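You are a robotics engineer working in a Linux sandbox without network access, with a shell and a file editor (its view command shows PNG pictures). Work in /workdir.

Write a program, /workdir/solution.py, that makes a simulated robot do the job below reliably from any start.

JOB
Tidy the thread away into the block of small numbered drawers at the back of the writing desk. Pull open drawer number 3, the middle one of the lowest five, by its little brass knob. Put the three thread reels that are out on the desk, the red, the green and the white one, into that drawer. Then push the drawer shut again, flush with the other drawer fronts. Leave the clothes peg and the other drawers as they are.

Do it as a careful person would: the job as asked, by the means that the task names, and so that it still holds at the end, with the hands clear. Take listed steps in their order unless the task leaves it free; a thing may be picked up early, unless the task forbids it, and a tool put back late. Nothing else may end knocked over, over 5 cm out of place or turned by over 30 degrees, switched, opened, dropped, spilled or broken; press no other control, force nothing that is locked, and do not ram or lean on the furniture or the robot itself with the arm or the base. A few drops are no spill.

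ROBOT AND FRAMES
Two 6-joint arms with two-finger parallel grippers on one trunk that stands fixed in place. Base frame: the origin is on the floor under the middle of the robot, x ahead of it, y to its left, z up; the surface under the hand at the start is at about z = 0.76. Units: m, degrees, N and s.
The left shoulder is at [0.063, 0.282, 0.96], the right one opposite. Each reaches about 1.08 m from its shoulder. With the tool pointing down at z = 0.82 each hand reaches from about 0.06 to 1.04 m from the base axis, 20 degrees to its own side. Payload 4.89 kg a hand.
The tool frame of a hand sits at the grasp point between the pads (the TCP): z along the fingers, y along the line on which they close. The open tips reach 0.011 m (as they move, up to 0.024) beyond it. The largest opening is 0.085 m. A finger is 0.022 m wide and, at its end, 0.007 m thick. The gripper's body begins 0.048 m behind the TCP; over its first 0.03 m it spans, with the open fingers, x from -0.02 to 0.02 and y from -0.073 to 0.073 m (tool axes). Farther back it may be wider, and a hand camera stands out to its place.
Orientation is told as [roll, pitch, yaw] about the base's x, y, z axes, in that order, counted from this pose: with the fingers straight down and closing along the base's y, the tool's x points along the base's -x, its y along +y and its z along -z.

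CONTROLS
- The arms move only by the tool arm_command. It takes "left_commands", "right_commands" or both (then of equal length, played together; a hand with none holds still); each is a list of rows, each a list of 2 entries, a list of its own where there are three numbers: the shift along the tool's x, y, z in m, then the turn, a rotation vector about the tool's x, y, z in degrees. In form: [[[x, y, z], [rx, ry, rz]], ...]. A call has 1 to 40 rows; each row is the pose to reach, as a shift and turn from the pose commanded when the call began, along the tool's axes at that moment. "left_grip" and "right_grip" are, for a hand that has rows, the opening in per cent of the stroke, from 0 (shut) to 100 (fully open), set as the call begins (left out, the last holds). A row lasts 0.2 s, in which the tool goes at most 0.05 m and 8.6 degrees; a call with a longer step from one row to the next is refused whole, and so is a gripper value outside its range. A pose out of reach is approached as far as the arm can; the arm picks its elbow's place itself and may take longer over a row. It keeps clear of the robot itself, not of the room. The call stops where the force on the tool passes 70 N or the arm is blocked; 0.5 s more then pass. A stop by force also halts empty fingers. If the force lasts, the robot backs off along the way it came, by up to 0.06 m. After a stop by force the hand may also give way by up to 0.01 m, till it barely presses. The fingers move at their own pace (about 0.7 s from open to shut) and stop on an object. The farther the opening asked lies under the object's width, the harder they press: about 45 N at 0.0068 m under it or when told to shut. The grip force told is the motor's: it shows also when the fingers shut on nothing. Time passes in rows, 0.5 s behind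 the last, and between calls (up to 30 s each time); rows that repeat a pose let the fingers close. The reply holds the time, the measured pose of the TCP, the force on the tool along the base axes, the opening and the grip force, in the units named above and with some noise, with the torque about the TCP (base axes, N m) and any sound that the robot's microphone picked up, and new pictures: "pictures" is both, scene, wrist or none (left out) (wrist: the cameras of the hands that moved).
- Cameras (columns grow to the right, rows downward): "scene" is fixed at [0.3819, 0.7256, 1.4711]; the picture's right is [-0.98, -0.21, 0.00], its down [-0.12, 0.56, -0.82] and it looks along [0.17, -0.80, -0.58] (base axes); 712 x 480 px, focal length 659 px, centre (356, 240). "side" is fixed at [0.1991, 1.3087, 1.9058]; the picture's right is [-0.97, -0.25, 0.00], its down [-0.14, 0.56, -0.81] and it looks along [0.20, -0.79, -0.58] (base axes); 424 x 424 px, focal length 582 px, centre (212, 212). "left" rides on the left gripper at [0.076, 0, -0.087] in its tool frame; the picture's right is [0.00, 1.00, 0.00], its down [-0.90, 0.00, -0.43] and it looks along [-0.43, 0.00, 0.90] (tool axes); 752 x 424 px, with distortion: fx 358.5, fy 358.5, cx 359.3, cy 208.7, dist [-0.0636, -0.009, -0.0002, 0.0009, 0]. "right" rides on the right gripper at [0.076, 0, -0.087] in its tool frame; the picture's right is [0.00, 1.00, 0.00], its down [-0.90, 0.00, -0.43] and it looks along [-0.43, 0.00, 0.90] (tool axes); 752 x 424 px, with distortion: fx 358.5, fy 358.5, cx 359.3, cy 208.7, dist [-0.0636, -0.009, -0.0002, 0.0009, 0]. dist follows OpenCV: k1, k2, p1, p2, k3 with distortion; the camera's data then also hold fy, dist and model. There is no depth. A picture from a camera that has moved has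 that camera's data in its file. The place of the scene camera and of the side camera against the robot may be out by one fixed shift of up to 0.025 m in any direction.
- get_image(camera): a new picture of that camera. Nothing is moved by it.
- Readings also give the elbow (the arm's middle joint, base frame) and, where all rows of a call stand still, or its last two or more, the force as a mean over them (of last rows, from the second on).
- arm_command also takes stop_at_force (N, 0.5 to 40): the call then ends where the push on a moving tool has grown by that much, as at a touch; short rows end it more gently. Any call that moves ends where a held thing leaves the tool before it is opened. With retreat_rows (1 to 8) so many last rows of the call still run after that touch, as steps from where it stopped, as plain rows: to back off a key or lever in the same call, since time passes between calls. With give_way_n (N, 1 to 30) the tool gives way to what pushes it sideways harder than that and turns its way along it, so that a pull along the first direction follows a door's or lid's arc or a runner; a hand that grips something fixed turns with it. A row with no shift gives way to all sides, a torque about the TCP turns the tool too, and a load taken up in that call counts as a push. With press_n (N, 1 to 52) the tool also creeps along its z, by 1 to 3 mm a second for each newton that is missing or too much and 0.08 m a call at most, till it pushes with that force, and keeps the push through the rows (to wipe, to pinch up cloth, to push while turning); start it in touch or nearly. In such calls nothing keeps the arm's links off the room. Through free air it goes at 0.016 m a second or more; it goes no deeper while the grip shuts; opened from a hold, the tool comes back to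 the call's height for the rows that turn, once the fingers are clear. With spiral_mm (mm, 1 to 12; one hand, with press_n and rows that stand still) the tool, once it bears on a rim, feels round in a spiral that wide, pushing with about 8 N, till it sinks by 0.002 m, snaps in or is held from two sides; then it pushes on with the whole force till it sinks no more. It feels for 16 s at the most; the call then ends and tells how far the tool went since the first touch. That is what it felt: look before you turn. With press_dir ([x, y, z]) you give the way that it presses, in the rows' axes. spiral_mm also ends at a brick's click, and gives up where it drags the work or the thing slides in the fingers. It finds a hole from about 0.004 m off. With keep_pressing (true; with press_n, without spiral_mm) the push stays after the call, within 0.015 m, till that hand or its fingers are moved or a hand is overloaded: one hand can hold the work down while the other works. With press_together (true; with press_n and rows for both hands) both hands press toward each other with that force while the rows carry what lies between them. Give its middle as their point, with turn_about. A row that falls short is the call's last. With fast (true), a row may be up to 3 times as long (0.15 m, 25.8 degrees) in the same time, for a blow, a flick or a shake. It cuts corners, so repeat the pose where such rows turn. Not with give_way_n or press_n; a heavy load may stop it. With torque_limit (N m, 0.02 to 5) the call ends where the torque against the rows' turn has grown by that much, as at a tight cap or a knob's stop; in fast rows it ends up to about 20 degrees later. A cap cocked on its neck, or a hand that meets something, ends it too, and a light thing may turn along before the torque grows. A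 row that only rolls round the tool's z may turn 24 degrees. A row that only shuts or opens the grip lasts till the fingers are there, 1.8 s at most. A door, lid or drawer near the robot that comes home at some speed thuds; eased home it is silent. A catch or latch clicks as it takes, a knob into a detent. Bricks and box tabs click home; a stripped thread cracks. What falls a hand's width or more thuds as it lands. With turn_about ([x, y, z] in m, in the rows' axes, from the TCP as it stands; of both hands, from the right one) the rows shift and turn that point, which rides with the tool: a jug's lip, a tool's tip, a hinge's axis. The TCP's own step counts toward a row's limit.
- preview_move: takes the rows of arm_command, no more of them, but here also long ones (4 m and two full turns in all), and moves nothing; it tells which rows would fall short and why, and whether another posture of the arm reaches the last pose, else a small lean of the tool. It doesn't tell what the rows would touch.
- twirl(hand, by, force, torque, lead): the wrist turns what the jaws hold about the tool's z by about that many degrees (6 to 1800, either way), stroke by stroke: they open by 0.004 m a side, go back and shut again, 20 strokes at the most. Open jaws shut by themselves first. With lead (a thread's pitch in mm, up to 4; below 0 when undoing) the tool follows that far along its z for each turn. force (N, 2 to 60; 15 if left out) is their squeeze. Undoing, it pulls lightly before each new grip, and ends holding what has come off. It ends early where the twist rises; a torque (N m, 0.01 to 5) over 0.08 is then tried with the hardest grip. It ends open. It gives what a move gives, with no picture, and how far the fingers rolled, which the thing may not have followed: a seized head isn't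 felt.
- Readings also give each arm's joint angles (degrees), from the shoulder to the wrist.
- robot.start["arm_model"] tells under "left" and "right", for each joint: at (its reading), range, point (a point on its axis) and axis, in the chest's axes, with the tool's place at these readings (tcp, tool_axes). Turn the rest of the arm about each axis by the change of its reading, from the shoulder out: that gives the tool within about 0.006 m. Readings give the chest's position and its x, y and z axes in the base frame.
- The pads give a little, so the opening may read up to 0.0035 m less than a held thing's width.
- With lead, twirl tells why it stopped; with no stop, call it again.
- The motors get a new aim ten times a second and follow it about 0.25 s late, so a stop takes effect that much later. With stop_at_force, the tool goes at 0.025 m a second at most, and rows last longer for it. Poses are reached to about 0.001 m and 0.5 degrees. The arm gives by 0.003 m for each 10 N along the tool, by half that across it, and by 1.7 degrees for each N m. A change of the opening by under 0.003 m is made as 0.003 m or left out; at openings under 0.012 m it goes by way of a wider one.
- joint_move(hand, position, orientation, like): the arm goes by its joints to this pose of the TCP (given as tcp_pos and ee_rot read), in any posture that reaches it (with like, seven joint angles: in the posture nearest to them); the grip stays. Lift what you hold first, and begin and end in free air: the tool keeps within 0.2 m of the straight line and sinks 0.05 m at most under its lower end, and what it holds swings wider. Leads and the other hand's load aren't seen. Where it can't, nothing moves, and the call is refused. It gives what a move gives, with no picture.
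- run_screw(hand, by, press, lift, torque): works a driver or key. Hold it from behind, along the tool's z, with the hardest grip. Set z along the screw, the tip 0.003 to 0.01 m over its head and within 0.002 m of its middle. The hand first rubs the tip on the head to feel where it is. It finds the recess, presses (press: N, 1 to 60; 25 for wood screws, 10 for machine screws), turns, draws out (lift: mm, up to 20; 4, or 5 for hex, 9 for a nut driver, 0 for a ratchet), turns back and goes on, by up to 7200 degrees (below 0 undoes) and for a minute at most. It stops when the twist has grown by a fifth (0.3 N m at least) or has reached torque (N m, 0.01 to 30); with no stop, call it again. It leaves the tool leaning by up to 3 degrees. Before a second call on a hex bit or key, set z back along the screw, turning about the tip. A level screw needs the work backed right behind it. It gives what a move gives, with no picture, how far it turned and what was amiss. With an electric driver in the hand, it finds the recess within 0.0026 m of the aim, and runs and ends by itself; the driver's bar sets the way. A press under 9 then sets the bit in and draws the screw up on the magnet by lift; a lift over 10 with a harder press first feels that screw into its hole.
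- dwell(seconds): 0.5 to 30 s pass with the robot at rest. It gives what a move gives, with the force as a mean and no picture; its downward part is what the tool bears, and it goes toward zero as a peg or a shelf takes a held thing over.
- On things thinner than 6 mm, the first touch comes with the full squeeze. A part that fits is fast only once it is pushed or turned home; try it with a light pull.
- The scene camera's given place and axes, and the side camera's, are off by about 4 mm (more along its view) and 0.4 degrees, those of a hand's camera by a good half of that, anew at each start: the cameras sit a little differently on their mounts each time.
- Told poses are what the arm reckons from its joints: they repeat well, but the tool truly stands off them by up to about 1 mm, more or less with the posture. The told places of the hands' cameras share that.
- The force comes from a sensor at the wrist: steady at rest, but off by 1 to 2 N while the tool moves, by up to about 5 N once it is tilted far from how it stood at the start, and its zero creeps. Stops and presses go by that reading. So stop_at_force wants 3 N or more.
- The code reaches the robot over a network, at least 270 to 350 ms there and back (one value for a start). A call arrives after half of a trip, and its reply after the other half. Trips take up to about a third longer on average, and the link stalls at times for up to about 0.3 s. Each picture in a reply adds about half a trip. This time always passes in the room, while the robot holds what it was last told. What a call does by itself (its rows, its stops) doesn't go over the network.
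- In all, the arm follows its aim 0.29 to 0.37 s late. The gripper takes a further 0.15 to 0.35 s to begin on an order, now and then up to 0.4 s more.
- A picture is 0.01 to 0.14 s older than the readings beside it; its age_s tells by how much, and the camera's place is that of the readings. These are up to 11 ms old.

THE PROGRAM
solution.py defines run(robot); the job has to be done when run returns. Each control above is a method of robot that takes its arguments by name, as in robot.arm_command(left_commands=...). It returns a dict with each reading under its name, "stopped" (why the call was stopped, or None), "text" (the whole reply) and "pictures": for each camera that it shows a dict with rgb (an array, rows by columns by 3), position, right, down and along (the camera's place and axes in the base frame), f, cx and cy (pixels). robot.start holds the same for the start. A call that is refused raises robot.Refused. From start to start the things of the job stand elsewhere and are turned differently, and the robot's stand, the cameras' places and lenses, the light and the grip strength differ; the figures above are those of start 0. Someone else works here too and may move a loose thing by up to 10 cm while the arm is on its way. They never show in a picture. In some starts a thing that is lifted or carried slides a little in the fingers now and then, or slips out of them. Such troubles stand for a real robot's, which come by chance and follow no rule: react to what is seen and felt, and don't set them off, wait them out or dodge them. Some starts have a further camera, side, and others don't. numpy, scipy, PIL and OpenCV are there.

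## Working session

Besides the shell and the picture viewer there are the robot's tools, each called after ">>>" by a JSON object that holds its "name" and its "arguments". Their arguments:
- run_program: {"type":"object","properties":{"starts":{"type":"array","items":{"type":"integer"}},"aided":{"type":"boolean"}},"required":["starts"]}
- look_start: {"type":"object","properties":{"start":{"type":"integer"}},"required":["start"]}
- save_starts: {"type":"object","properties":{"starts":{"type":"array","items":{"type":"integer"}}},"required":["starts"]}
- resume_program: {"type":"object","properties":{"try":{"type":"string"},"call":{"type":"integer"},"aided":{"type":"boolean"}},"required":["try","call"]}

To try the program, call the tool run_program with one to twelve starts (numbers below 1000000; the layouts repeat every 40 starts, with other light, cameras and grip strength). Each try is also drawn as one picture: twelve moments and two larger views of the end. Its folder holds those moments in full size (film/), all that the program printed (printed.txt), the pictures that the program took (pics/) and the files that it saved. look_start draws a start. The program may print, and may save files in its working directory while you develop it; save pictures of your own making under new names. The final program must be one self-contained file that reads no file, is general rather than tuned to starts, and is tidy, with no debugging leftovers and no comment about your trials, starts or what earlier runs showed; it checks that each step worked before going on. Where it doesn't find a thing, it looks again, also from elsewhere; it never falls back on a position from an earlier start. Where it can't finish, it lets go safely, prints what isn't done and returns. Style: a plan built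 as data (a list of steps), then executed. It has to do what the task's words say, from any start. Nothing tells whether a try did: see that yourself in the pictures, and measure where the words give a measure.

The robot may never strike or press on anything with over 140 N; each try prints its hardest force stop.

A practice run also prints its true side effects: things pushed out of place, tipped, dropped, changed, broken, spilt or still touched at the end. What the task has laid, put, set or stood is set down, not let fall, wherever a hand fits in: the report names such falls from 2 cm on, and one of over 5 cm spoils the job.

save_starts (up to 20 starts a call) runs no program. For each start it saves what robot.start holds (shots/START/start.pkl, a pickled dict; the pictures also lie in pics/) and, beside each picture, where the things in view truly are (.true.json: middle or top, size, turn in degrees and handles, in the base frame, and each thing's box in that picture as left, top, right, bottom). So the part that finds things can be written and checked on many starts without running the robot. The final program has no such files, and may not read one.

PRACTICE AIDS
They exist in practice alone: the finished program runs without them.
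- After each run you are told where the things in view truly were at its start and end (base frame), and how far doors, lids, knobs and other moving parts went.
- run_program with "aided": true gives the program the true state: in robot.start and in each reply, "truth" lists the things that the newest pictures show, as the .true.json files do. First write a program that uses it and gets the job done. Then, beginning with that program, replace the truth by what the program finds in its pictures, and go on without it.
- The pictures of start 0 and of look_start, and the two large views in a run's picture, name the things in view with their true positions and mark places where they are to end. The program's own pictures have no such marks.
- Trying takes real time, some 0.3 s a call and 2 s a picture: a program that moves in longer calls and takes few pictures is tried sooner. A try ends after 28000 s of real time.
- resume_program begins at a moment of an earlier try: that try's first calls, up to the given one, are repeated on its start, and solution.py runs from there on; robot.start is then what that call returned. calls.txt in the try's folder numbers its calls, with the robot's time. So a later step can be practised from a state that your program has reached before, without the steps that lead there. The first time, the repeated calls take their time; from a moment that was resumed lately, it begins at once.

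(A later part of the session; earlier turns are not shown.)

```bash
cd /workdir; cat dev/p4.py
```

```text
# ---------------------------------------------------------------- the job

REELS = 3
WHOLE = 0.92
GRIP_DEPTH, RELEASE, HOVER, OVER_DRAWER = 0.02, 0.007, 0.055, 0.09
PARKED = {"left": Pose(np.array([-0.3, 0.33, 1.1]), hand_axes(0)),
          "right": Pose(np.array([-0.3, -0.64, 1.12]), hand_axes(0))}
FRONT_VIEW = Pose(np.array([-0.2, 0.0, 0.99]), hand_axes(8))
INSIDE_VIEW = Pose(np.array([-0.093, 0.0, 1.0]), hand_axes(0))
KNOB_GRIP = Pose(np.array([-0.025, 0.0, KNOB_Z + 0.01]), hand_axes(40))
# Places to look over the desk from: the hand's x, y and z, and its tilt.
SEARCH_VIEWS = [(-0.32, -0.2, 1.13, 8), (-0.11, -0.17, 0.97, 0), (-0.3, 0.15, 1.1, 5),
                (-0.11, 0.17, 0.97, 0), (-0.34, -0.1, 1.0, 0), (-0.32, -0.42, 1.1, 5),
                (-0.18, -0.33, 1.0, 5), (-0.3, -0.6, 1.03, 5)]
# Places in the drawer: the depth behind its front, y, the hand's tilt ahead and its lean sideways.
CORNER_BERTHS = [(0.025, 0.044, 0, 20), (0.025, -0.044, 0, -20)]
OTHER_BERTHS = [(depth, side, tilt, np.interp(side, (-0.04, -0.01, 0.01, 0.04), (-20, 0, 0, 20)))
                for tilt, depths in ((0, (0.024, 0.028)), (14, np.arange(0.04, 0.056, 0.002)))
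                for depth in depths for side in np.arange(-0.044, 0.045, 0.002)]


@dataclass
class Style:
    """A way to take a reel: the hand's tilts, and its yaws counted from a lying reel's axis."""
    tilts: tuple
    yaws: tuple = (0, 20, -20, 40, -40, 60, -60, 80, -80)
    erects: bool = False


UPRIGHT_STYLES = [Style((0, 14, 28, 42)), Style((55,))]
LYING_STYLES = [Style((45, -45), (0,), erects=True), Style((0, 14, -14, 28), (0,)),
                Style((0, 20, -20, 40, -40, 55), (90,)), Style((30, 45, 60), (20, -20, 70, -70))]


def in_drawers_way(place, margin=0.0):
    return place[0] > -0.215 - margin and abs(place[1]) < 0.145 + margin


class Job:
    def __init__(self, robot):
        self.robot = robot
        self.room = Room()
        self.arms = {hand: Arm(robot, hand, self.room) for hand in ("left", "right")}
        self.left, self.right = self.arms.values()
        self.pictures = [(hand, robot.start["pictures"][hand]) for hand in self.arms]
        self.working = None
        self.load = None
        self.stowed = 0
        self.inside = None
        self.drawer_ready = False
        self.failed_berths = []

    def use(self, arm):
        """Park the other arm, so that this one has the desk to itself."""
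        if self.working is not arm:
            idle = self.right if arm is self.left else self.left
            self.room.parked = []
            idle.go(PARKED[idle.hand])
            place = idle.pose.position
            self.room.parked = [(place - [0.25, 0.1, 0.05], place + [0.08, 0.1, 0.35])]
            self.working = arm
        return arm

    # ------------------------------------------------------------ looking

    @property
    def missing(self):
        return len(self.room.reels) + self.stowed < REELS

    def place_desk(self, desk):
        """Fit the desk and the cameras to all pictures so far; true if both ends were in view."""
        sightings = [(hand, picture, measure_labels(View(picture, desk, self.arms[hand].mount), 0.02))
                     for hand, picture in self.pictures]
        sightings = [sighting for sighting in sightings if sighting[2]]
        self.room.desk, mounts = fit_desk(sightings, desk)
        for hand, arm in self.arms.items():
            arm.mount = mounts[hand]
        return {index % 5 for *_, labels in sightings for index in labels} == set(range(5))

    def look(self, arm):
        """Take a picture and bring the list of reels on the desk up to date with what it shows whole."""
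        room = self.room
        boxes = [*FAN, *KNOBS[:4], *drawer_boxes(room.pulled)[slice(None) if room.pulled > 0.01
                                                              else slice(1, 2)]]
        fingers = [arm.pose.carry(part) for part in hand_parts(arm.opening)[:10]]
        survey = Survey(arm.view(), fingers + [corners(*box) for box in boxes])
        found, clutter = survey.find()
        whole = [reel for reel in found if reel.shown > WHOLE]
        unseen = [old for old in room.reels if not old.among(whole)
                  and (old.among(found) or survey.share_shown(old, 0.01) < WHOLE)]
        room.reels = whole + unseen[:max(REELS - self.stowed - len(whole), 0)]
        room.clutter = np.vstack([clutter, room.clutter[~survey.shows(room.clutter)]])
        return survey, found

    def lookouts(self, arm, reel, opening):
        """Poses from which the camera looks down on a reel, those with the clearest sight first."""
        def hindrance(pose):
            line = np.linspace(pose.carry(CAMERA), reel.centre, 12)[:9]
            return -min(self.room.distance(line, reel).min(), 0.045)

        poses = [Pose(reel.centre, hand_axes(tilt, yaw)).backed(distance)
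                 for tilt, distance in ((0, 0.1), (14, 0.12), (28, 0.14)) for yaw in (0, 40, -40)]
        return [p for p in sorted(poses, key=hindrance) if arm.clearance([p], opening) > 0.012]

    def inspect(self, arm, reel, opening, first=()):
        """The reel as it is seen from close by, from more sides if need be; None if it is gone."""
        sightings = []
        for count, pose in enumerate([*first, *self.lookouts(arm, reel, opening)][:3]):
            arm.go(pose, opening)
            survey, found = self.look(arm)
            sightings += reel.among(found)
            if (sightings[-1].shown if sightings else count * survey.share_shown(reel)) > WHOLE:
                break
        best = max(sightings, key=lambda sighting: sighting.shown, default=None)
        self.room.reels = [other for other in self.room.reels if not other.among([reel])]
        self.room.reels += [best] if best else []
        return best

    def find_reels(self, at_least=0):
        """Look over the desk from one place after another till all reels are accounted for."""
        for count, (*place, tilt) in enumerate(SEARCH_VIEWS):
            if count >= at_least and not self.missing:
                return
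            pose = Pose(np.array(place), hand_axes(tilt))
            arm = self.left if place[1] > -0.3 and self.left.links(pose) is not None else self.right
            if self.use(arm).clearance([pose], FULL_OPENING) > 0.01:
                arm.go(pose, FULL_OPENING)
                for glimpse in self.look(arm)[1]:
                    if self.missing and not glimpse.among(self.room.reels):
                        self.inspect(arm, glimpse, FULL_OPENING)

    def look_at_front(self):
        """Look at the desk before the drawer and read from its label how far it stands out."""
        self.use(self.left).go(FRONT_VIEW, FULL_OPENING)
        view = self.look(self.left)[0].view
        white = whiteness(view.rgb)
        for pulled in sorted(np.linspace(0, TRAVEL, 15), key=lambda x: abs(x - self.room.pulled)):
            pixel = measure_label(view, white, LABELS[OUR_LABEL] - pulled * EX, 0.01)
            if pixel is not None:
                self.room.pulled = float(np.clip(-view.on_level(pixel, LABEL_Z)[0, 0], 0, TRAVEL))
                return
        raise Trouble("the label of drawer 3 is not to be seen")

    def look_inside(self, placed=None):
        """Bring the drawer's contents up to date, with a reel just placed or one that fell in."""
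        self.use(self.left).go(INSIDE_VIEW, FULL_OPENING)
        room, earlier, self.inside = self.room, self.inside, Inside(self.left.view())
        newcomer = self.inside.newcomer(earlier) if earlier and self.missing else None
        if placed and (newcomer is None or placed.among([newcomer])):
            newcomer = placed
        if newcomer:
            room.contents.append(newcomer)
            self.stowed += 1
        standing = self.inside.standing_reels()
        unseen = [old for old in room.contents if not old.among(standing)]
        room.contents = standing + unseen[:max(len(room.contents) - len(standing), 0)]

    # ------------------------------------------------------------ handling reels

    def plan_grasp(self, arm, reel, style):
        """A pose with room enough to take the reel, the opening and the width there; or None."""
        if reel.upright:
            spot, cover = reel.centre + (REEL_LENGTH - GRIP_DEPTH) / 2 * EZ, GRIP_DEPTH / 2
            yaws = style.yaws
        else:
            spot, cover = reel.centre, 0.007
            heading = np.degrees(np.arctan2(reel.axis[1], reel.axis[0]))
            yaws = sorted(((heading + yaw + flip) % 360 - 180 for yaw in style.yaws
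                           for flip in (0, 180)), key=abs)
        best, most = None, 0.003
        for play, tilt, yaw in product((0.026, 0.012), style.tilts, yaws):
            axes = hand_axes(tilt, yaw)
            along = abs(axes[:, 1] @ reel.axis)
            width = REEL_LENGTH if along > 0.7 else 2 * REEL_RADIUS
            opening = play + along * REEL_LENGTH + np.sqrt(max(1 - along ** 2, 0)) * 2 * REEL_RADIUS
            grasp = Pose(spot, axes).backed(tip_reach(width) - cover)
            way = [grasp, grasp.backed(0.02), grasp.backed(HOVER), grasp.backed(HOVER).moved(0.08 * EZ)]
            room = arm.clearance(way, opening, spare=reel)
            if room > 0.009:
                return grasp, opening, width
            if room > most:
                best, most = (grasp, opening, width), room
        return best

    def ways_to_take(self, reel):
        """The arms and styles that can get at a reel once the other arm is parked, the best first."""
        parked, self.room.parked = self.room.parked, []
        ways = [(arm, style) for style in (UPRIGHT_STYLES if reel.upright else LYING_STYLES)
                for arm in self.arms.values() if self.plan_grasp(arm, reel, style)]
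        self.room.parked = parked
        return ways

    def take(self, arm, reel, style):
        """Look at the reel afresh from close by, then grip and lift it."""
        def plan():
            planned = self.plan_grasp(arm, reel, style)
            if planned is None:
                raise Trouble("there is no room to take the reel")
            return planned

        self.use(arm)
        (grasp, opening, _), upright = plan(), reel.upright
        steep = grasp.axes[2, 2] < -0.95
        reel = self.inspect(arm, reel, opening, [grasp.backed(HOVER)] if steep else [])
        if reel is None or reel.upright != upright:
            raise Trouble("the reel is no longer where it was")
        grasp, opening, width = plan()
        arm.go(grasp.backed(HOVER), opening)
        self.room.reels.remove(reel)
        if arm.move([grasp], 0.005, stop_at_force=6):
            raise Trouble("the fingers met something on the way down")
        arm.grip(0.0)
        if abs(arm.opening - width) > 0.006:
            raise Trouble("the fingers did not shut on the reel")
        axis = EY if width == REEL_LENGTH else grasp.axes.T @ reel.axis * [1, 0, 1]
        self.load = Reel(grasp.axes.T @ (reel.centre - grasp.position), axis / np.linalg.norm(axis))
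        arm.move([grasp.backed(HOVER)], 0.015)
        self.check_load(arm)

    @staticmethod
    def check_load(arm):
        if arm.opening < 0.024:
            raise Trouble("the reel slipped out of the fingers")

    def set_down(self, arm, pose, up, height, slack=0.018):
        """Lower the load from this height over the pose till it touches, let go and draw back."""
        arm.go(pose.moved(height * up), load=self.load)
        self.check_load(arm)
        touched = (arm.move([pose.moved(0.015 * up)], 0.005, rest=0, stop_at_force=5)
                   or arm.move([pose.moved(-0.012 * up)], 0.0012, stop_at_force=4))
        self.check_load(arm)
        if not touched or (arm.pose.position - pose.position) @ up > slack:
            raise Blocked("the reel did not come to rest where it should")
        arm.grip(arm.opening + RELEASE)
        self.load = None
        arm.move([arm.pose.moved(0.025 * up)], 0.003, rest=0)
        arm.move([pose.moved(height * up)], 0.02)

    def free_spots(self, near):
        """Empty places on the desk, out of the drawer's way and easy for the left hand to reach."""
        taken = np.vstack([self.room.clutter] + [reel.centre for reel in self.room.reels] + [9 * EX])
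        spots = [np.array([x, y, DESK_Z]) for x in np.arange(-0.22, -0.12, 0.03)
                 for y in np.arange(-0.36, 0.34, 0.03)]
        for spot in sorted(spots, key=lambda spot: np.linalg.norm(spot - near)):
            above = [Pose(spot + h * EZ, hand_axes(0)) for h in (0.05, 0.22)]
            if (not in_drawers_way(spot, 0.03) and self.left.clearance(above, 0.058) > 0.015
                    and np.linalg.norm((taken - spot)[:, :2], axis=1).min() > 0.07):
                yield spot

    def put_on_desk(self, arm, erect=False):
        """Set the load down on a free spot; to erect it, swing it a quarter turn on the way."""
        here, load = arm.pose, self.load
        closing = here.axes[:, 1]
        level = turn(np.cross(EZ, closing), np.degrees(np.arcsin(closing[2]))) @ here.axes
        level = turn(EZ, np.degrees(np.arctan2(closing[0], closing[1]))) @ level
        if erect:
            level = turn(EY, np.copysign(90, level[0, 2])) @ level
        rise = abs((level @ load.axis)[2])
        height = rise * REEL_LENGTH / 2 + np.sqrt(max(1 - rise ** 2, 0)) * REEL_RADIUS
        for spot in self.free_spots(here.position):
            for yaw in (0, 30, -30, 60, -60, 90, -90):
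                axes = turn(EZ, yaw) @ level
                pose = Pose(spot + height * EZ - axes @ load.centre, axes)
                if arm.clearance([pose, pose.moved(HOVER * EZ)], arm.opening + RELEASE, load) > 0.008:
                    self.set_down(arm, pose, EZ, HOVER)
                    self.room.reels.append(Reel(spot + height * EZ, axes @ load.axis))
                    return
        raise Trouble("there is no free spot for the reel")

    def shift(self, reels):
        """Move the first of these reels that a hand can get at to a free spot; false if none."""
        for reel in reels:
            for arm, style in self.ways_to_take(reel):
                self.take(arm, reel, style)
                self.put_on_desk(arm, style.erects)
                return True
        return False

    def berth(self, depth, side, tilt, lean, load=None):
        """The room at a place in the drawer, the hand's pose there and the way up from it."""
        axes = hand_axes(tilt)
        if load is None:
            below = tip_reach(2 * REEL_RADIUS) - GRIP_DEPTH / 2
            load = Reel(below * EZ - (REEL_LENGTH - GRIP_DEPTH) / 2 * axes[2], axes[2])
        axes, up = turn(EX, lean) @ axes, turn(EX, lean) @ EZ
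        foot = np.array([FRONT_THICKNESS - self.room.pulled + depth, side,
                         FLOOR_Z + REEL_RADIUS * abs(up[1])])
        pose = Pose(foot + REEL_LENGTH / 2 * up - axes @ load.centre, axes)
        way = [pose.moved(d * up) for d in (0, 0.015, 0.035, 0.06, OVER_DRAWER)]
        return self.left.clearance(way, 0.031 + RELEASE, load, floor=-0.015), pose, up

    def choose_berth(self):
        """A front corner or else the roomiest place left; one that failed before counts as tighter."""
        def room_at(place):
            failures = sum(np.hypot(place[0] - old[0], place[1] - old[1]) < 0.015
                           for old in self.failed_berths)
            return self.berth(*place)[0] - 0.005 * failures

        for corner in CORNER_BERTHS:
            if room_at(corner) > 0.002:
                return corner
        return max(CORNER_BERTHS + OTHER_BERTHS, key=room_at)

    def stow(self, reel, place):
        depth, side, tilt, _ = place
        self.take(self.left, reel, Style((tilt,)))
        _, pose, up = self.berth(*place, self.load)
        entry = Pose(np.array([pose.position[0], 0.0, RIM_Z + 0.072]), hand_axes(tilt))
        self.left.go(entry, load=self.load)
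        try:
            self.set_down(self.left, pose, up, OVER_DRAWER)
        except Blocked:
            self.failed_berths.append(place)
            raise
        self.look_inside(Reel(np.array([Inside.FRONT + depth, side, FLOOR_Z + REEL_LENGTH / 2]), EZ))

    # ------------------------------------------------------------ handling the drawer

    def slide_drawer(self, target):
        """Take the knob, slide the drawer gently to its stop at the target and let go."""
        arm, room = self.use(self.left), self.room
        self.drawer_ready = False
        grasp = KNOB_GRIP.moved(-room.pulled * EX)
        arm.go(grasp.backed(0.05), 0.045)
        if arm.move([grasp], 0.005, stop_at_force=6):
            raise Trouble("the fingers met something before the knob")
        arm.grip(0.0)
        if not 0.016 < arm.opening < 0.028:
            raise Trouble("the fingers did not shut on the knob")
        start, way = arm.pose.position[0] + room.pulled, np.sign(TRAVEL / 2 - target) * EX
        end = KNOB_GRIP.moved(-target * EX)
        if abs(room.pulled - target) < 0.01 or not arm.move([end.moved(-0.008 * way)], 0.007):
            arm.move([end.moved(0.012 * way)], 0.001, stop_at_force=7)
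        room.pulled = float(np.clip(start - arm.pose.position[0], 0, TRAVEL))
        arm.grip(0.045)
        arm.move([arm.pose.backed(0.05)], 0.015)

    def hindering(self):
        """The reels that the drawer would push on its way out, or shut off from both hands."""
        room, pulled = self.room, self.room.pulled
        room.pulled = TRAVEL
        reels = [r for r in room.reels if in_drawers_way(r.centre) or not self.ways_to_take(r)]
        room.pulled = pulled
        return sorted(reels, key=lambda reel: reel.centre[0])

    # ------------------------------------------------------------ the steps of the plan

    def draw_back(self):
        for arm in self.arms.values():
            arm.move([arm.pose.moved(min(0.42 - arm.pose.position[0], 0) * EX)])
        return True

    def find_block(self):
        """Look along the block till both its ends are seen, which tells the middle drawer."""
        for side in (0.08, 0.25, -0.15):
            desk = guess_desk([picture for _, picture in self.pictures])
            if desk is None:
                self.left.move([Pose(self.left.pose.position, hand_axes(35, -150 * side))])
            else:
                self.room.desk = desk
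                self.use(self.left).go(Pose(np.array([-0.27, side, 1.08]), hand_axes(30)))
            self.pictures.append(("left", self.left.picture()))
            desk = guess_desk([picture for _, picture in self.pictures])
            if desk is not None and self.place_desk(desk):
                return True
        return False

    def measure_block(self):
        """Close views from both sides fix the drawer's place and the camera's on the hand."""
        for side, yaw in ((0.1, -35), (-0.1, 35)):
            self.use(self.left).go(Pose(np.array([-0.16, side, 0.97]), hand_axes(35, yaw)))
            self.pictures.append(("left", self.left.picture()))
        return self.place_desk(self.room.desk)

    def open_drawer(self):
        """Move a reel that is in the drawer's way or, with none left, pull the drawer to its stop."""
        if not self.room.is_open:
            self.find_reels()
            if not self.hindering():
                self.look_at_front()
            if self.shift(self.hindering()):
                return False
            if any(in_drawers_way(reel.centre, -0.035) for reel in self.room.reels):
                self.room.reels = []
                raise Trouble("neither hand can get at a reel in the drawer's way")
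            self.slide_drawer(TRAVEL)
        self.look_at_front()
        self.drawer_ready = self.room.is_open
        if self.drawer_ready:
            self.look_inside()
        return self.drawer_ready

    def stow_reels(self):
        """Stow one reel, or bring one where it can be taken; done when none is left on the desk."""
        if not (self.drawer_ready or self.open_drawer()):
            return False
        self.find_reels(at_least=self.stowed >= REELS)
        reels = sorted(self.room.reels, key=lambda reel: reel.centre[0])
        if not reels:
            if self.missing:
                raise Trouble("a reel is not to be found")
            return True
        self.use(self.left)
        place = self.choose_berth()
        ready = [r for r in reels if r.upright and self.plan_grasp(self.left, r, Style(place[2:3]))]
        if ready:
            self.stow(ready[0], place)
        elif not self.shift(reels):
            print("Pushing the drawer in for a moment to get at a reel.")
            self.slide_drawer(0.0)
            self.room.reels = []
        return False

    def shut_drawer(self):
        self.slide_drawer(0.0)
        self.look_at_front()
        return self.room.pulled < 0.002

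    def withdraw(self):
        self.use(self.left).go(PARKED["left"])
        return True

    def recover(self):
        """Get the working hand free and empty: what it still holds goes back on the desk."""
        arm, self.drawer_ready = self.working, False
        if arm is None:
            return
        arm.move([], rest=4)
        if arm.opening < 0.02:
            self.load = None
        if self.load is None and arm.opening > 0.005 and arm.reading("finger_force") > 5:
            arm.grip(arm.opening + 2 * RELEASE)
        if arm.pose.position[2] < 0.9:
            arm.move([arm.pose.backed(0.1)], 0.01)
        if self.load is not None:
            self.put_on_desk(arm)


# Each step is repeated till it reports that its aim is met, at most so many times.
PLAN = [
    ("draw the hands back", Job.draw_back, 1),
    ("find the block of drawers", Job.find_block, 2),
    ("measure where drawer 3 is", Job.measure_block, 2),
    ("clear the way and pull drawer 3 open", Job.open_drawer, 10),
    ("put the three reels into the drawer", Job.stow_reels, 16),
    ("push the drawer shut", Job.shut_drawer, 3),
    ("take the hands clear", Job.withdraw, 2),
]


def carry_out(job, step, attempts):
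    for _ in range(attempts):
        try:
            if step(job):
                return True
        except (Trouble, job.robot.Refused) as trouble:
            print(f"Trying again: {trouble}.")
            job.recover()
    return False


def run(robot):
    job = Job(robot)
    for number, (name, step, attempts) in enumerate(PLAN):
        if not carry_out(job, step, attempts):
            print("Not done: " + "; ".join(name for name, *_ in PLAN[number:]) + ".")
            return
        print(f"Done: {name}.")
```

```bash
cd /workdir; cat dev/p1.py dev/p2.py
```

```text
"""Put the three thread reels away in drawer 3 of the block on the writing desk.

Places are given in the desk frame unless named otherwise: its origin lies on the floor under
the middle of drawer 3's shut front, x points into the block, y to the left and z up.
"""
from dataclasses import dataclass
from functools import cache
from itertools import pairwise, product

import cv2
import numpy as np
from scipy.optimize import least_squares
from scipy.spatial.transform import Rotation

# The furniture, in metres.
DESK_Z = 0.76
DESK_X = (-0.355, 0.0)
DESK_Y = (-0.765, 0.465)
COLUMN_PITCH, ROW_PITCH = 0.179, 0.115
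LABEL_Z, LABEL_HALF = 0.854, np.array([0.015, 0.009])
LABELS = np.array([[0.0, column * COLUMN_PITCH, LABEL_Z + row * ROW_PITCH]
                   for row in range(3) for column in (2, 1, 0, -1, -2)])
OUR_LABEL = 2

EX, EY, EZ = np.eye(3)


def turn(axis, degrees):
    return Rotation.from_rotvec(np.asarray(axis, float) * degrees, degrees=True).as_matrix()


# ---------------------------------------------------------------- cameras

class View:
    """A picture with its camera, placed in the desk frame and set right by the mount's error."""

    def __init__(self, picture, desk=(0.0, 0.0, 0.0), mount=(0.0,) * 6):
        axes = np.column_stack([picture[k] for k in ("right", "down", "along")])
        to_desk = turn(EZ, -desk[2])
        self.position = to_desk @ (picture["position"] + axes @ mount[:3] - [desk[0], desk[1], 0])
        self.axes = to_desk @ axes @ turn(mount[3:], 1.0)
        self.focal = np.array([picture["f"], picture.get("fy", picture["f"])])
        self.centre = np.array([picture["cx"], picture["cy"]])
        self.dist = np.array(picture.get("dist", np.zeros(5)), float)
        self.rgb = picture["rgb"]

    def project(self, points):
        """Pixels of points; those out of the lens's field land far outside the picture."""
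        local = (np.asarray(points) - self.position) @ self.axes
        depth = np.maximum(local[..., 2], 1e-3)
        x, y = local[..., 0] / depth, local[..., 1] / depth
        k1, k2, p1, p2, k3 = self.dist
        r2 = np.minimum(x * x + y * y, 2.5)
        gain = 1 + r2 * (k1 + r2 * (k2 + r2 * k3))
        skew = 2 * np.clip(p1 * y + p2 * x, -0.05, 0.05)
        plane = np.stack([x * (gain + skew) + p2 * r2, y * (gain + skew) + p1 * r2], -1)
        return plane * self.focal + self.centre

    def rays(self, pixels):
        plane = ((np.asarray(pixels, float) - self.centre) / self.focal).reshape(-1, 1, 2)
        plane = cv2.undistortPointsIter(plane, np.eye(3), self.dist, None, None,
                                        (cv2.TERM_CRITERIA_COUNT, 20, 0))[:, 0]
        return np.column_stack([plane, np.ones(len(plane))]) @ self.axes.T

    def on_level(self, pixels, z):
        rays = self.rays(pixels)
        return self.position + rays * ((z - self.position[2]) / np.minimum(rays[:, 2:], -1e-3))

    def holds(self, pixels, border=2):
        height, width = self.rgb.shape[:2]
        return np.all((pixels >= border) & (pixels <= [width - 1 - border, height - 1 - border]), -1)


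def sample(image, pixels):
    """Image values at an array of pixel positions that has two or more leading dimensions."""
    flat = pixels.reshape(pixels.shape[0], -1, 2).astype(np.float32)
    values = cv2.remap(image, flat, None, cv2.INTER_LINEAR, borderMode=cv2.BORDER_REPLICATE)
    return values.reshape(pixels.shape[:-1] + image.shape[2:])


# ---------------------------------------------------------------- finding the block

def whiteness(rgb):
    return rgb[..., 1:].astype(np.float32).mean(-1)


def white_patches(view, z):
    """Places of the white patches on dark wood that, at this height, are as wide as a label."""
    white = cv2.GaussianBlur(view.rgb.min(-1).astype(np.float32), (0, 0), 0.8)
    ground = cv2.medianBlur(view.rgb.min(-1), 81)
    mask = ((white - ground > 45) & (ground < 90)).astype(np.uint8)
    mask = cv2.morphologyEx(mask, cv2.MORPH_CLOSE, np.ones((3, 5), np.uint8))
    crowding = cv2.blur(mask.astype(np.float32), (121, 121))
    places = []
    for contour in cv2.findContours(mask, cv2.RETR_EXTERNAL, cv2.CHAIN_APPROX_SIMPLE)[0]:
        hull = cv2.convexHull(contour)
        m = cv2.moments(hull)
        if m["m00"] < 40 or cv2.contourArea(contour) < 0.6 * m["m00"]:
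            continue
        middle = np.array([m["m10"], m["m01"]]) / m["m00"]
        half_width = [m["m00"] / np.ptp(hull[:, 0, 1]) / 2, 0]
        ends = view.on_level([middle - half_width, middle + half_width], z)
        if (0.7 < np.linalg.norm(ends[0] - ends[1]) / (2 * LABEL_HALF[0]) < 1.3
                and crowding[int(middle[1]), int(middle[0])] < 0.25):
            places.append(ends.mean(0)[:2])
    return places


def measure_label(view, white, place, reach):
    """Pixel of the middle of a wholly visible label within reach of a place, or None."""
    step, band = 0.0005, 5
    half = np.round(LABEL_HALF / step).astype(int)
    ys, zs = (np.arange(-n, n + 1) * step for n in half + band + int(reach / step))
    if not view.holds(view.project(place), 12):
        return None
    pixels = view.project(place + zs[:, None, None] * EZ + ys[None, :, None] * EY)
    patch = sample(white, pixels)
    ramps = [np.arange(-n - band, n + band + 1) for n in half]
    contrasts = []
    for axis, side in product((0, 1), (-1, 1)):
        inward = half[axis] - side * ramps[axis]
        across = np.sign(inward) * (abs(inward) <= band) / band
        along = (abs(ramps[1 - axis]) <= half[1 - axis]) / (2 * half[1 - axis] + 1)
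        kernel = np.outer(across, along) if axis else np.outer(along, across)
        contrasts.append(cv2.matchTemplate(patch, kernel.astype(np.float32), cv2.TM_CCORR))
    total = np.mean(contrasts, 0)
    row, column = np.unravel_index(total.argmax(), total.shape)
    weakest = min(contrast[row, column] for contrast in contrasts)
    within = 0 < row < total.shape[0] - 1 and 0 < column < total.shape[1] - 1
    if not within or weakest < max(25.0, 0.5 * total.max()):
        return None
    weight = np.maximum(total - 0.85 * total.max(), 0)
    inner = pixels[half[1] + band:-half[1] - band, half[0] + band:-half[0] - band]
    return np.tensordot(weight, inner, 2) / weight.sum()


def measure_labels(view, reach, skip=()):
    white = whiteness(view.rgb)
    found = {i: measure_label(view, white, place, reach)
             for i, place in enumerate(LABELS) if i not in skip}
    return {i: pixel for i, pixel in found.items() if pixel is not None}


def guess_desk(pictures):
    """The desk's x, y and yaw in the base frame that put the most labels on white patches."""
    nowhere = [np.array([9.0, 9.0])]
    rows = [np.array(sum((white_patches(View(p), z) for p in pictures), nowhere))
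            for z in LABELS[::5, 2]]
    best, best_score = None, 3.5
    for yaw in np.arange(-30, 30.1, 1.0):
        line = LABELS[:5, 1:2] * turn(EZ, yaw)[:2, 1]
        origins = (np.vstack(rows)[:, None] - line).reshape(-1, 2)
        score = 0
        for seen in rows:
            gap = np.linalg.norm((origins[:, None] + line)[:, :, None] - seen, axis=-1).min(1)
            score = score + np.maximum(1 - (gap / 0.02) ** 2, 0).sum(-1)
        if score.max() > best_score:
            best, best_score = np.append(origins[score.argmax()], yaw), score.max()
    if best is None:
        return None
    shifted = [best + n * COLUMN_PITCH * turn(EZ, best[2])[:, 1] for n in (0, -1, 1)]
    return max(shifted, key=lambda d: sum(len(measure_labels(View(p, d), 0.02)) for p in pictures))


def fit_desk(sightings, desk):
    """Fit the desk's place and both cameras' mount errors to (hand, picture, labels) sightings."""
    spread = np.tile([0.002] * 3 + [0.25] * 3, 2)

    def split(values):
        return values[:3], {"left": values[3:9] * spread[:6], "right": values[9:] * spread[:6]}

    def misfit(values):
        place, mounts = split(values)
        parts = [values[3:]]
        for hand, picture, labels in sightings:
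            expected = View(picture, place, mounts[hand]).project(LABELS[list(labels)])
            parts.append((expected - list(labels.values())).ravel() / 0.6)
        return np.concatenate(parts)

    fit = least_squares(misfit, np.append(desk, np.zeros(12)), loss="soft_l1", f_scale=2.0,
                        x_scale=[0.002, 0.002, 0.3] + [1.0] * 12)
    return split(fit.x)


# ---------------------------------------------------------------- shapes

REEL_RADIUS, REEL_LENGTH, THREAD_RADIUS, FLANGE = 0.016, 0.042, 0.013, 0.003
FRONT_HALF_WIDTH, FRONT_THICKNESS, FRONT_TOP = 0.088, 0.020, 0.873
KNOB_Z, KNOB_LENGTH, KNOB_RADIUS = 0.81, 0.025, 0.012
FLOOR_Z, RIM_Z, INNER_HALF_WIDTH, TRAVEL = 0.783, 0.859, 0.068, 0.133
BLOCK = ((0.0, -0.455, DESK_Z), (0.3, 0.455, 1.15))
KNOBS = [(knob - [KNOB_LENGTH, KNOB_RADIUS, KNOB_RADIUS], knob + [0, KNOB_RADIUS, KNOB_RADIUS])
         for knob in np.delete(LABELS, OUR_LABEL, 0) + (KNOB_Z - LABEL_Z) * EZ]
FAN = (((-0.11, -0.76, 0.885), (0.15, -0.48, 1.17)), ((-0.11, -0.74, DESK_Z), (0.15, -0.5, 0.885)))
FULL_OPENING = 0.0853
CAMERA = np.array([0.076, 0.0, -0.087])


@dataclass
class Pose:
    position: np.ndarray
    axes: np.ndarray

    def moved(self, shift):
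        return Pose(self.position + shift, self.axes)

    def backed(self, distance):
        return self.moved(-distance * self.axes[:, 2])

    def carry(self, points):
        return self.position + points @ self.axes.T

    def steps_to(self, goal, shift, degrees):
        """Poses on the straight way to the goal, no farther apart than the shift and the turn."""
        spin = Rotation.from_matrix(self.axes.T @ goal.axes).as_rotvec(degrees=True)
        way = goal.position - self.position
        count = 1 + int(max(np.linalg.norm(way) / shift, np.linalg.norm(spin) / degrees))
        return [Pose(self.position + way * share, self.axes @ turn(spin, share))
                for share in np.arange(1, count + 1) / count]


@dataclass(eq=False)
class Reel:
    centre: np.ndarray
    axis: np.ndarray
    shown: float = 1.0

    @property
    def upright(self):
        return abs(self.axis[2]) > 0.7

    def among(self, reels):
        return [reel for reel in reels if np.linalg.norm(reel.centre - self.centre) < 0.025]

    def distance(self, points):
        offset = points - self.centre
        along = offset @ self.axis
        out = np.linalg.norm(offset - along[:, None] * self.axis, axis=1) - REEL_RADIUS
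        over = abs(along) - REEL_LENGTH / 2
        return np.hypot(out.clip(0), over.clip(0)) + np.maximum(out, over).clip(None, 0)


def hand_axes(tilt, yaw=0.0):
    """Fingers down and closing along y, then tilted to point ahead, then turned about z."""
    return turn(EZ, yaw) @ turn(EY, -tilt) @ np.diag([-1.0, 1.0, -1.0])


def corners(low, high):
    return np.array(list(product(*zip(low, high))))


def circles(centres, axes, radius, count=20):
    """Points on circles round the given centres and axes."""
    first = np.cross(axes, np.where(abs(axes[..., 2:]) > 0.7, EX, EZ))
    first /= np.linalg.norm(first, axis=-1, keepdims=True)
    angle = np.linspace(0, 2 * np.pi, count, endpoint=False)[:, None]
    return centres[..., None, :] + radius * (np.cos(angle) * first[..., None, :]
                                             + np.sin(angle) * np.cross(axes, first)[..., None, :])


def tip_reach(opening):
    """How far the finger tips stand out beyond the TCP: they swing on 57 mm links."""
    return np.sqrt(0.057 ** 2 - (opening / 2 - 0.0064) ** 2) - 0.033


def hand_parts(opening):
    """The gripper's convex parts in the tool frame, each as the eight corners of a prism."""
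    def prism(x, upper, lower):
        return np.array([[a, y, z] for a in x for *span, z in (upper, lower) for y in span])

    gap, tip = opening / 2, tip_reach(opening)
    finger = [
        prism((-0.011, 0.011), (gap, gap + 0.007, tip - 0.038), (gap, gap + 0.007, tip)),
        prism((-0.008, 0.008), (gap, gap + 0.013, tip - 0.038), (gap, gap + 0.013, tip - 0.006)),
        prism((-0.014, 0.014), (gap, gap + 0.026, tip - 0.044), (gap, gap + 0.013, tip - 0.038)),
        prism((-0.014, 0.014), (0.035, 0.067, tip - 0.1), (gap, gap + 0.031, tip - 0.047)),
        prism((-0.02, 0.02), (0.0, 0.038, -0.082), (gap, gap + 0.013, tip - 0.047)),
    ]
    body = [corners((-0.02, -0.038, -0.102), (0.02, 0.038, -0.048)),
            corners((-0.055, -0.017, -0.119), (-0.03, 0.017, -0.081)),
            corners((0.04, -0.022, -0.115), (0.099, 0.022, -0.082))]
    return finger + [part * [1, -1, 1] for part in finger] + body


# ---------------------------------------------------------------- finding the reels

class Survey:
    """A picture laid out on the desk top, as far as nothing hides the desk in it."""

    CELL = 0.001
    LEVEL = DESK_Z + REEL_LENGTH / 2
    CORNER = np.array([DESK_X[0] - 0.07, DESK_Y[0] - 0.07])
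    SHAPE = (500, 1370)
    WINDOW = 60
    DARK_WOOD = np.float32([26, 14, 10])  # added to all colours, so that black counts as wood

    def __init__(self, view, blockers):
        self.view = view
        rows, columns = np.indices(self.SHAPE)
        pixels = view.project(self.place(np.stack([rows, columns], -1), self.LEVEL))
        seen = np.zeros(self.SHAPE, np.uint8)
        self.paint(seen, self.cells(corners((DESK_X[0], DESK_Y[0], DESK_Z), (0.3, DESK_Y[1], DESK_Z))), 1)
        hidden = np.zeros(view.rgb.shape[:2], np.uint8)
        for points in blockers:
            points = np.linspace(points[:, None], points[None], 12).reshape(-1, 3)
            sight = (points - view.position) @ view.axes
            points = points[sight[:, 2] > 0.3 * np.linalg.norm(sight, axis=1)]
            if len(points):
                self.paint(hidden, view.project(points), 1)
        hidden = cv2.dilate(hidden, np.ones((13, 13)))
        self.seen = (seen > 0) & view.holds(pixels) & (sample(hidden, pixels) == 0)
        colour = np.log(sample(view.rgb, pixels).astype(np.float32) + self.DARK_WOOD)
        red, green, blue = np.moveaxis(colour, -1, 0)
        self.tint = np.dstack([green - red, 0.7 * (blue - green), 0.4 * green])

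    def place(self, cells, z):
        return np.concatenate([self.CORNER + cells * self.CELL,
                               np.full(cells.shape[:-1] + (1,), z)], -1)

    def cells(self, points):
        """Where points show on the layout, as column and row."""
        eye = self.view.position
        scale = (self.LEVEL - eye[2]) / (points[..., 2:] - eye[2])
        return ((eye[:2] + (points - eye)[..., :2] * scale - self.CORNER) / self.CELL)[..., ::-1]

    @staticmethod
    def paint(image, outline, value):
        hull = cv2.convexHull(np.round(outline * 16).astype(np.int32, order="C"))
        cv2.fillConvexPoly(image, hull, value, shift=4)

    def shows(self, points):
        columns, rows = np.round(self.cells(points)).astype(int).T
        return self.seen[rows.clip(0, self.SHAPE[0] - 1), columns.clip(0, self.SHAPE[1] - 1)]

    def share_shown(self, reel, margin=0.0):
        """How much of a reel's outline is in sight; none counts when it is seen too flatly."""
        ends = reel.centre + np.outer((-0.5, 0.5), REEL_LENGTH * reel.axis)
        sight = self.view.position - reel.centre
        rims = circles(ends, reel.axis, REEL_RADIUS + margin).reshape(-1, 3)
        return self.shows(rims).mean() * (sight[2] > 0.55 * np.linalg.norm(sight))

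    def pale_spots(self):
        """Cells of things that are paler or greener than the wood round them."""
        if not self.seen.any():
            return self.seen
        pale = self.tint[..., 0]
        small = np.where(self.seen, pale, np.median(pale[self.seen]))[::3, ::3]
        wood = cv2.medianBlur(((small + 1.5) * 120).clip(0, 255).astype(np.uint8), 41)
        wood = cv2.resize(wood, self.SHAPE[::-1]) / 120 - 1.5
        return self.seen & (cv2.GaussianBlur(pale, (0, 0), 1.0) - wood > 0.14)

    def fit(self, contrast, origin, centres, axes):
        """Of several poses, the one in which a reel explains most of the picture's contrast."""
        usable = contrast.any(-1)
        axes = axes * np.where(((self.view.position - centres) * axes).sum(-1) < 0, -1, 1)[:, None]
        end, inner = REEL_LENGTH / 2, REEL_LENGTH / 2 - FLANGE
        outlines = [np.concatenate([self.cells(circles(centres + h * axes, axes, radius - 0.0005))
                                    for h in heights], 1) - origin
                    for radius, heights in ((REEL_RADIUS, (-end, -inner)),
                                            (THREAD_RADIUS, (-inner, inner)),
                                            (REEL_RADIUS, (inner, end)))]
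        gains, drawings = [], np.zeros((len(centres),) + contrast.shape[:2], np.uint8)
        for drawing, far, thread, near in zip(drawings, *outlines):
            gain = 0.0
            for part, outline in enumerate((far, thread, near), 1):
                self.paint(drawing, outline, part)
            drawing *= usable
            for part in (1, 2, 3):
                mask = (drawing == part).view(np.uint8)
                pale, blue, bright, _ = cv2.mean(contrast, mask)
                strength = pale ** 2 + blue ** 2 + bright ** 2
                gain += cv2.countNonZero(mask) * strength * (1 if part == 2 else np.sign(pale))
            gains.append(gain)
        best = int(np.argmax(gains))
        return gains[best], best, drawings[best]

    def search(self, contrast, origin, cell, upright):
        """The best fitting upright or lying reel near a cell, by ever finer trials."""
        height = DESK_Z + (REEL_LENGTH / 2 if upright else REEL_RADIUS)
        best = np.append(cell, 0.0)
        for step, count, angle in ((4, 5, 18), (2, 2, 8), (1, 1, 4), (1, 1, 3), (0.4, 1, 1.5)):
            ramp = np.arange(-count, count + 1)
            trials = best + list(product(ramp * step, ramp * step, [0] if upright else ramp * angle))
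            heading = np.radians(trials[:, 2:])
            axes = np.tile(EZ, (len(trials), 1)) if upright else (np.cos(heading) * EX
                                                                  + np.sin(heading) * EY)
            centres = self.place(trials[:, :2], height)
            gain, index, drawing = self.fit(contrast, origin, centres, axes)
            best = trials[index]
        return gain, Reel(centres[index], axes[index]), drawing

    def outlined(self, window, drawing, usable):
        """The share of a drawn reel's outline along which the picture has a sharp edge."""
        shape = cv2.GaussianBlur((drawing > 0).astype(np.float32), (0, 0), 1.2)
        border = (abs(shape - 0.5) < 0.2) & (cv2.erode(usable.view(np.uint8), np.ones((5, 5))) > 0)
        if np.count_nonzero(border) < 60:
            return 0.0
        inward = np.dstack(np.gradient(shape))[border]
        inward /= np.linalg.norm(inward, axis=1, keepdims=True) + 1e-6
        across = np.argwhere(border) + np.arange(-3, 4)[:, None, None] * inward
        tints = sample(self.tint[window], across[..., ::-1])
        return np.mean(np.linalg.norm(tints[2:] - tints[:-2], axis=-1).max(0) > 0.12)

    def find(self):
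        """The reels in view, and the places of whatever else lies on the desk."""
        spots = self.pale_spots()
        open_spots, unexplained, reels = spots.copy(), self.seen.copy(), []
        for _ in range(10):
            amount = cv2.boxFilter(open_spots.astype(np.float32), -1, (41, 41), normalize=False)
            amount = cv2.blur(amount, (15, 15))
            cell = np.array(np.unravel_index(amount.argmax(), self.SHAPE))
            if amount.max() < 70:
                break
            low = np.maximum(cell - self.WINDOW, 0)
            window = tuple(slice(a, b + self.WINDOW) for a, b in zip(low, cell))
            usable = unexplained[window]
            contrast = self.tint[window] - np.median(self.tint[window][usable], 0)
            contrast[..., 2] = contrast[..., 2].clip(0)
            contrast *= usable[..., None]
            strength = np.linalg.norm(contrast, axis=-1, keepdims=True)
            contrast *= np.minimum(1, 0.4 / (strength + 1e-6))
            fits = [self.search(contrast, low[::-1], cell, upright) for upright in (True, False)]
            gain, reel, drawing = max(fits, key=lambda fit: fit[0])
            area = max(np.count_nonzero(drawing), 500)
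            filled = np.count_nonzero(strength[drawing > 0] > 0.14) / area
            outlined = self.outlined(window, drawing, usable)
            self.log = getattr(self, "log", []) + [(reel, fits[0][0], fits[1][0], gain / area / 0.16, filled, outlined)]
            reel.shown = self.share_shown(reel)
            if (gain > 0.064 * area and filled > 0.8 and outlined > 0.82
                    and reel.shown > 0.5 and reel.centre[0] < -0.01):
                reels.append(reel)
                unexplained[window] &= cv2.dilate(drawing, np.ones((5, 5), np.uint8)) == 0
                open_spots &= unexplained
            else:
                open_spots[tuple(slice(max(c - 22, 0), c + 23) for c in cell)] = False
        rest = cv2.erode((spots & unexplained).view(np.uint8), np.ones((3, 3), np.uint8))
        return reels, self.place(np.argwhere(rest)[::20], DESK_Z)


class Inside:
    """A picture from above of the inside of the open drawer."""

    STEP = 0.0005
    FRONT = FRONT_THICKNESS - TRAVEL
    XS, YS = np.arange(FRONT - 0.01, 0.06, STEP)[:, None], np.arange(-0.08, 0.08, STEP)[None]

    def __init__(self, view):
        self.view = view

    def light(self, z):
        """The brightness on a level, and from which x on the front does not hide that level."""
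        pixels = self.view.project(self.XS[..., None] * EX + self.YS[..., None] * EY + z * EZ)
        x, _, height = self.view.position
        hidden = self.FRONT + (self.FRONT - x) * (FRONT_TOP - z) / (height - FRONT_TOP) + 0.003
        return sample(self.view.rgb.astype(np.float32).sum(-1), pixels), hidden

    def standing_reels(self):
        """Their tops are discs with a sharp border to darker ground."""
        light, hidden = self.light(FLOOR_Z + REEL_LENGTH)
        slope = np.dstack(np.gradient(cv2.GaussianBlur(np.sqrt(light + 5), (0, 0), 2.0)))
        slope /= cv2.dilate(np.linalg.norm(slope, axis=-1), np.ones((5, 5)))[..., None] + 0.07
        total, count = np.zeros_like(light), np.zeros_like(light)
        for way in circles(np.zeros(3), EZ, 1.0, 48)[:, :2]:
            edge, inner = (np.roll(-slope @ way, -np.round(way * r / self.STEP).astype(int), (0, 1))
                           for r in (REEL_RADIUS - 0.0003, REEL_RADIUS - 0.005))
            shown = self.XS + way[0] * REEL_RADIUS > hidden
            total += shown * (edge - inner.clip(0))
            count += shown
        score = total / np.maximum(count, 24)
        score *= (self.XS > self.FRONT + REEL_RADIUS - 0.003) & (self.XS < -0.005)
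        score *= abs(self.YS) < INNER_HALF_WIDTH - REEL_RADIUS + 0.005
        reels = []
        while score.max() > 0.45:
            row, column = np.unravel_index(score.argmax(), score.shape)
            x, y = self.XS[row, 0], self.YS[0, column]
            reels.append(Reel(np.array([x, y, FLOOR_Z + REEL_LENGTH / 2]), EZ))
            score[np.hypot(self.XS - x, self.YS - y) < 1.8 * REEL_RADIUS] = 0
        return reels

    def newcomer(self, earlier):
        """A lying reel in the place where this picture differs from the earlier one, or None."""
        level = FLOOR_Z + 1.5 * REEL_RADIUS
        (now, hidden), (then, _) = self.light(level), earlier.light(level)
        now, then = (np.log(cv2.GaussianBlur(light, (0, 0), 3.0) + 10) for light in (now, then))
        within = (self.XS > hidden + 0.002) & (abs(self.YS) < INNER_HALF_WIDTH)
        now -= np.median((now - then)[within])
        play = np.ones((9, 9))
        change = np.maximum(now - cv2.dilate(then, play), cv2.erode(then, play) - now) * within
        rows, columns = np.nonzero(change > 0.25)
        if len(rows) * self.STEP ** 2 < 0.1 * 2 * REEL_RADIUS * REEL_LENGTH:
            return None
        cells = np.array([self.XS[rows, 0], self.YS[0, columns]])
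        return Reel(np.append(np.median(cells, 1), FLOOR_Z + REEL_RADIUS),
                    np.append(np.linalg.eigh(np.cov(cells))[1][:, 1], 0))
```

```bash
cd /workdir; cat dev/spy.py; cat dev/t8.py; cat dev/ev.py; wc runs/010_start16/trace.txt; ls runs/010_start16
```

```text
# ======== development wrapper (not part of the final program)
import pickle, sys, traceback, time
np.set_printoptions(precision=4,suppress=True,linewidth=250)
_LOG=[]; _F=None
def _w(*a): print(*a,file=_F,flush=True)
def _true(t):
    return [(x['centre'],x['tilt']) for x in (t or []) if x['name']=='thread reel' and (x['centre'][0]<_job.room.desk[0] or x['centre'][2]<.85)]
def _who():
    return '/'.join(f.name for f in traceback.extract_stack()[:-2] if f.name in Job.__dict__ or f.name in ('go','grip'))
class _Spy:
    def __init__(s,r): s.r=r; s.start={k:v for k,v in r.start.items() if k!='truth'}; s.Refused=r.Refused; s.last=r.start
    def __getattr__(s,n): return getattr(s.r,n)
    def arm_command(s,**k):
        h='left' if 'left_commands' in k else 'right'
        if 'HOOK' in globals(): k=HOOK(s,h,k,_who()) or k
        l=s.last=s.r.arm_command(**k)
        p=_job.room.to_desk(l[h+'_tcp_pos'],np.eye(3)).position
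        _w('  %.1f'%l['clock'],h[0],_who(),len(k[h+'_commands']),p,l[h+'_ee_rot'],'op',l[h+'_opening'],'F',l[h+'_ft_force'],'STOP '+l['stopped'][:100] if l['stopped'] else '',[x for x in l['text'].split('\n') if 'sound' in x.lower() or 'thud' in x] or '')
        if _job.load is not None and l.get('truth'):
            A=Rotation.from_euler('xyz',l[h+'_ee_rot'],degrees=True).as_matrix()@hand_axes(0)
            c=[(A.T@(np.array(c)-l[h+'_tcp_pos'])-_job.load.centre,t) for c,t in _true(l['truth'])]
            if c:
                e,t=min(c,key=lambda x:np.linalg.norm(x[0])); _w('      INHAND err mm',np.round(e*1000,1),'tilt',t,'model %.0f'%np.degrees(np.arccos(min(1,abs((A@_job.load.axis)[2])))))
        return l
    def get_image(s,camera):
        o=s.r.get_image(camera=camera); r=_job.room
        p=dict(o['pictures'][camera]); p['rgb']=cv2.imencode('.png',p['rgb'])[1]
        _LOG.append(dict(hand=camera,pic=p,truth=o.get('truth'),tag=_who(),desk=r.desk.copy(),pulled=r.pulled,mount=_job.arms[camera].mount.copy(),clock=s.last['clock'],load=None if _job.load is None else (_job.load.centre,_job.load.axis),read={k[len(camera)+1:]:v for k,v in s.last.items() if k.startswith(camera)}))
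        return o
def _cmp(reels):
    d=_job.room.desk; T=_true(_LOG[-1]['truth']); out=[]
    for r in reels:
        c=turn(EZ,d[2])@r.centre+[d[0],d[1],0]
        e=min(((c-t,k) for t,k in T),key=lambda x:np.linalg.norm(x[0])) if T else (np.zeros(3),-1)
        out.append('%s%s err%s t%d'%('U' if r.upright else 'L',np.round(r.centre[:2]*1000),np.round(e[0][:2]*1000,1),e[1]))
    return out
def _wrap(name,after):
    f=getattr(Job,name)
    def g(self,*a,**k):
        t=time.process_time(); o=f(self,*a,**k); _w(name.upper(),'#%d'%(len(_LOG)-1),after(self,o),'cpu %.1f'%(time.process_time()-t)); return o
    setattr(Job,name,g)
_wrap('look',lambda j,o:(_cmp(o[1]),'known',len(j.room.reels),'clutter',len(j.room.clutter)))
_wrap('look_inside',lambda j,o:(_cmp(j.room.contents),'stowed',j.stowed))
_wrap('look_at_front',lambda j,o:j.room.pulled)
_wrap('place_desk',lambda j,o:(o,j.room.desk,j.left.mount))
_wrap('choose_berth',lambda j,o:np.array(o))
if hasattr(Job,'look_at_load'): _wrap('look_at_load',lambda j,o:(j.load.centre,j.load.axis))
_init=Job.__init__
def _i(self,r):
    global _job; _job=self; _init(self,r)
Job.__init__=_i
_run=run; _print=print
def print(*a,**k):
    _print(*a,**k)
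    if 'file' not in k: _print('>>>',*a,file=_F,flush=True)
def run(robot):
    global _F; _F=open('trace.txt','w'); _LOG.clear()
    try: _run(_Spy(robot))
    finally: pickle.dump(_LOG,open('log.pkl','wb')); _F.close()
from t5 import *
ims=[]
for a in sys.argv[1:]:
    d,I=a.split(':'); L=getlog('runs/'+d)
    for i in I.split(','):
        im=L[int(i)]['pic']['rgb'][...,::-1].copy(); cv2.putText(im,d+' #'+i,(5,20),0,.7,(255,255,0),2); ims.append(im)
mont(ims,'dev/a.png',3 if len(ims)>4 else 2,0.7 if len(ims)>4 else 1)
import sys,re,glob,numpy as np
for g in sys.argv[1:]:
  for d in sorted(glob.glob(g)):
    L=open(d+'/trace.txt').read().split('\n'); out=[]; last=None
    for i,l in enumerate(L):
        m=re.search(r'INHAND err mm \[(.*)\] tilt (\d+) model (\d+)',l)
        if m:
            e=np.array(m[1].split(),float); t=int(m[2]); t=min(t,180-t)
            if '/grip' not in L[i-1] and (np.abs(e).max()>3.2 or abs(t-int(m[3]))>4) and np.abs(e).max()<30:
                if last is None or np.abs(e-last).max()>2: out.append('   slide %s %s t%d/%s'%(' '.join(L[i-1].split()[:3]),e,t,m[3]))
                last=e
            else: last=None
        if 'held thing left' in l and ' op ' in l: out.append('   SLIP '+re.sub(' +',' ',l[:l.index(' op ')]))
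    print(d[5:]); print('\n'.join(out)) if out else 0
  226  3437 22544 runs/010_start16/trace.txt
calls.txt
film
film.png
log.pkl
pics
printed.txt
solution.py
trace.txt
```

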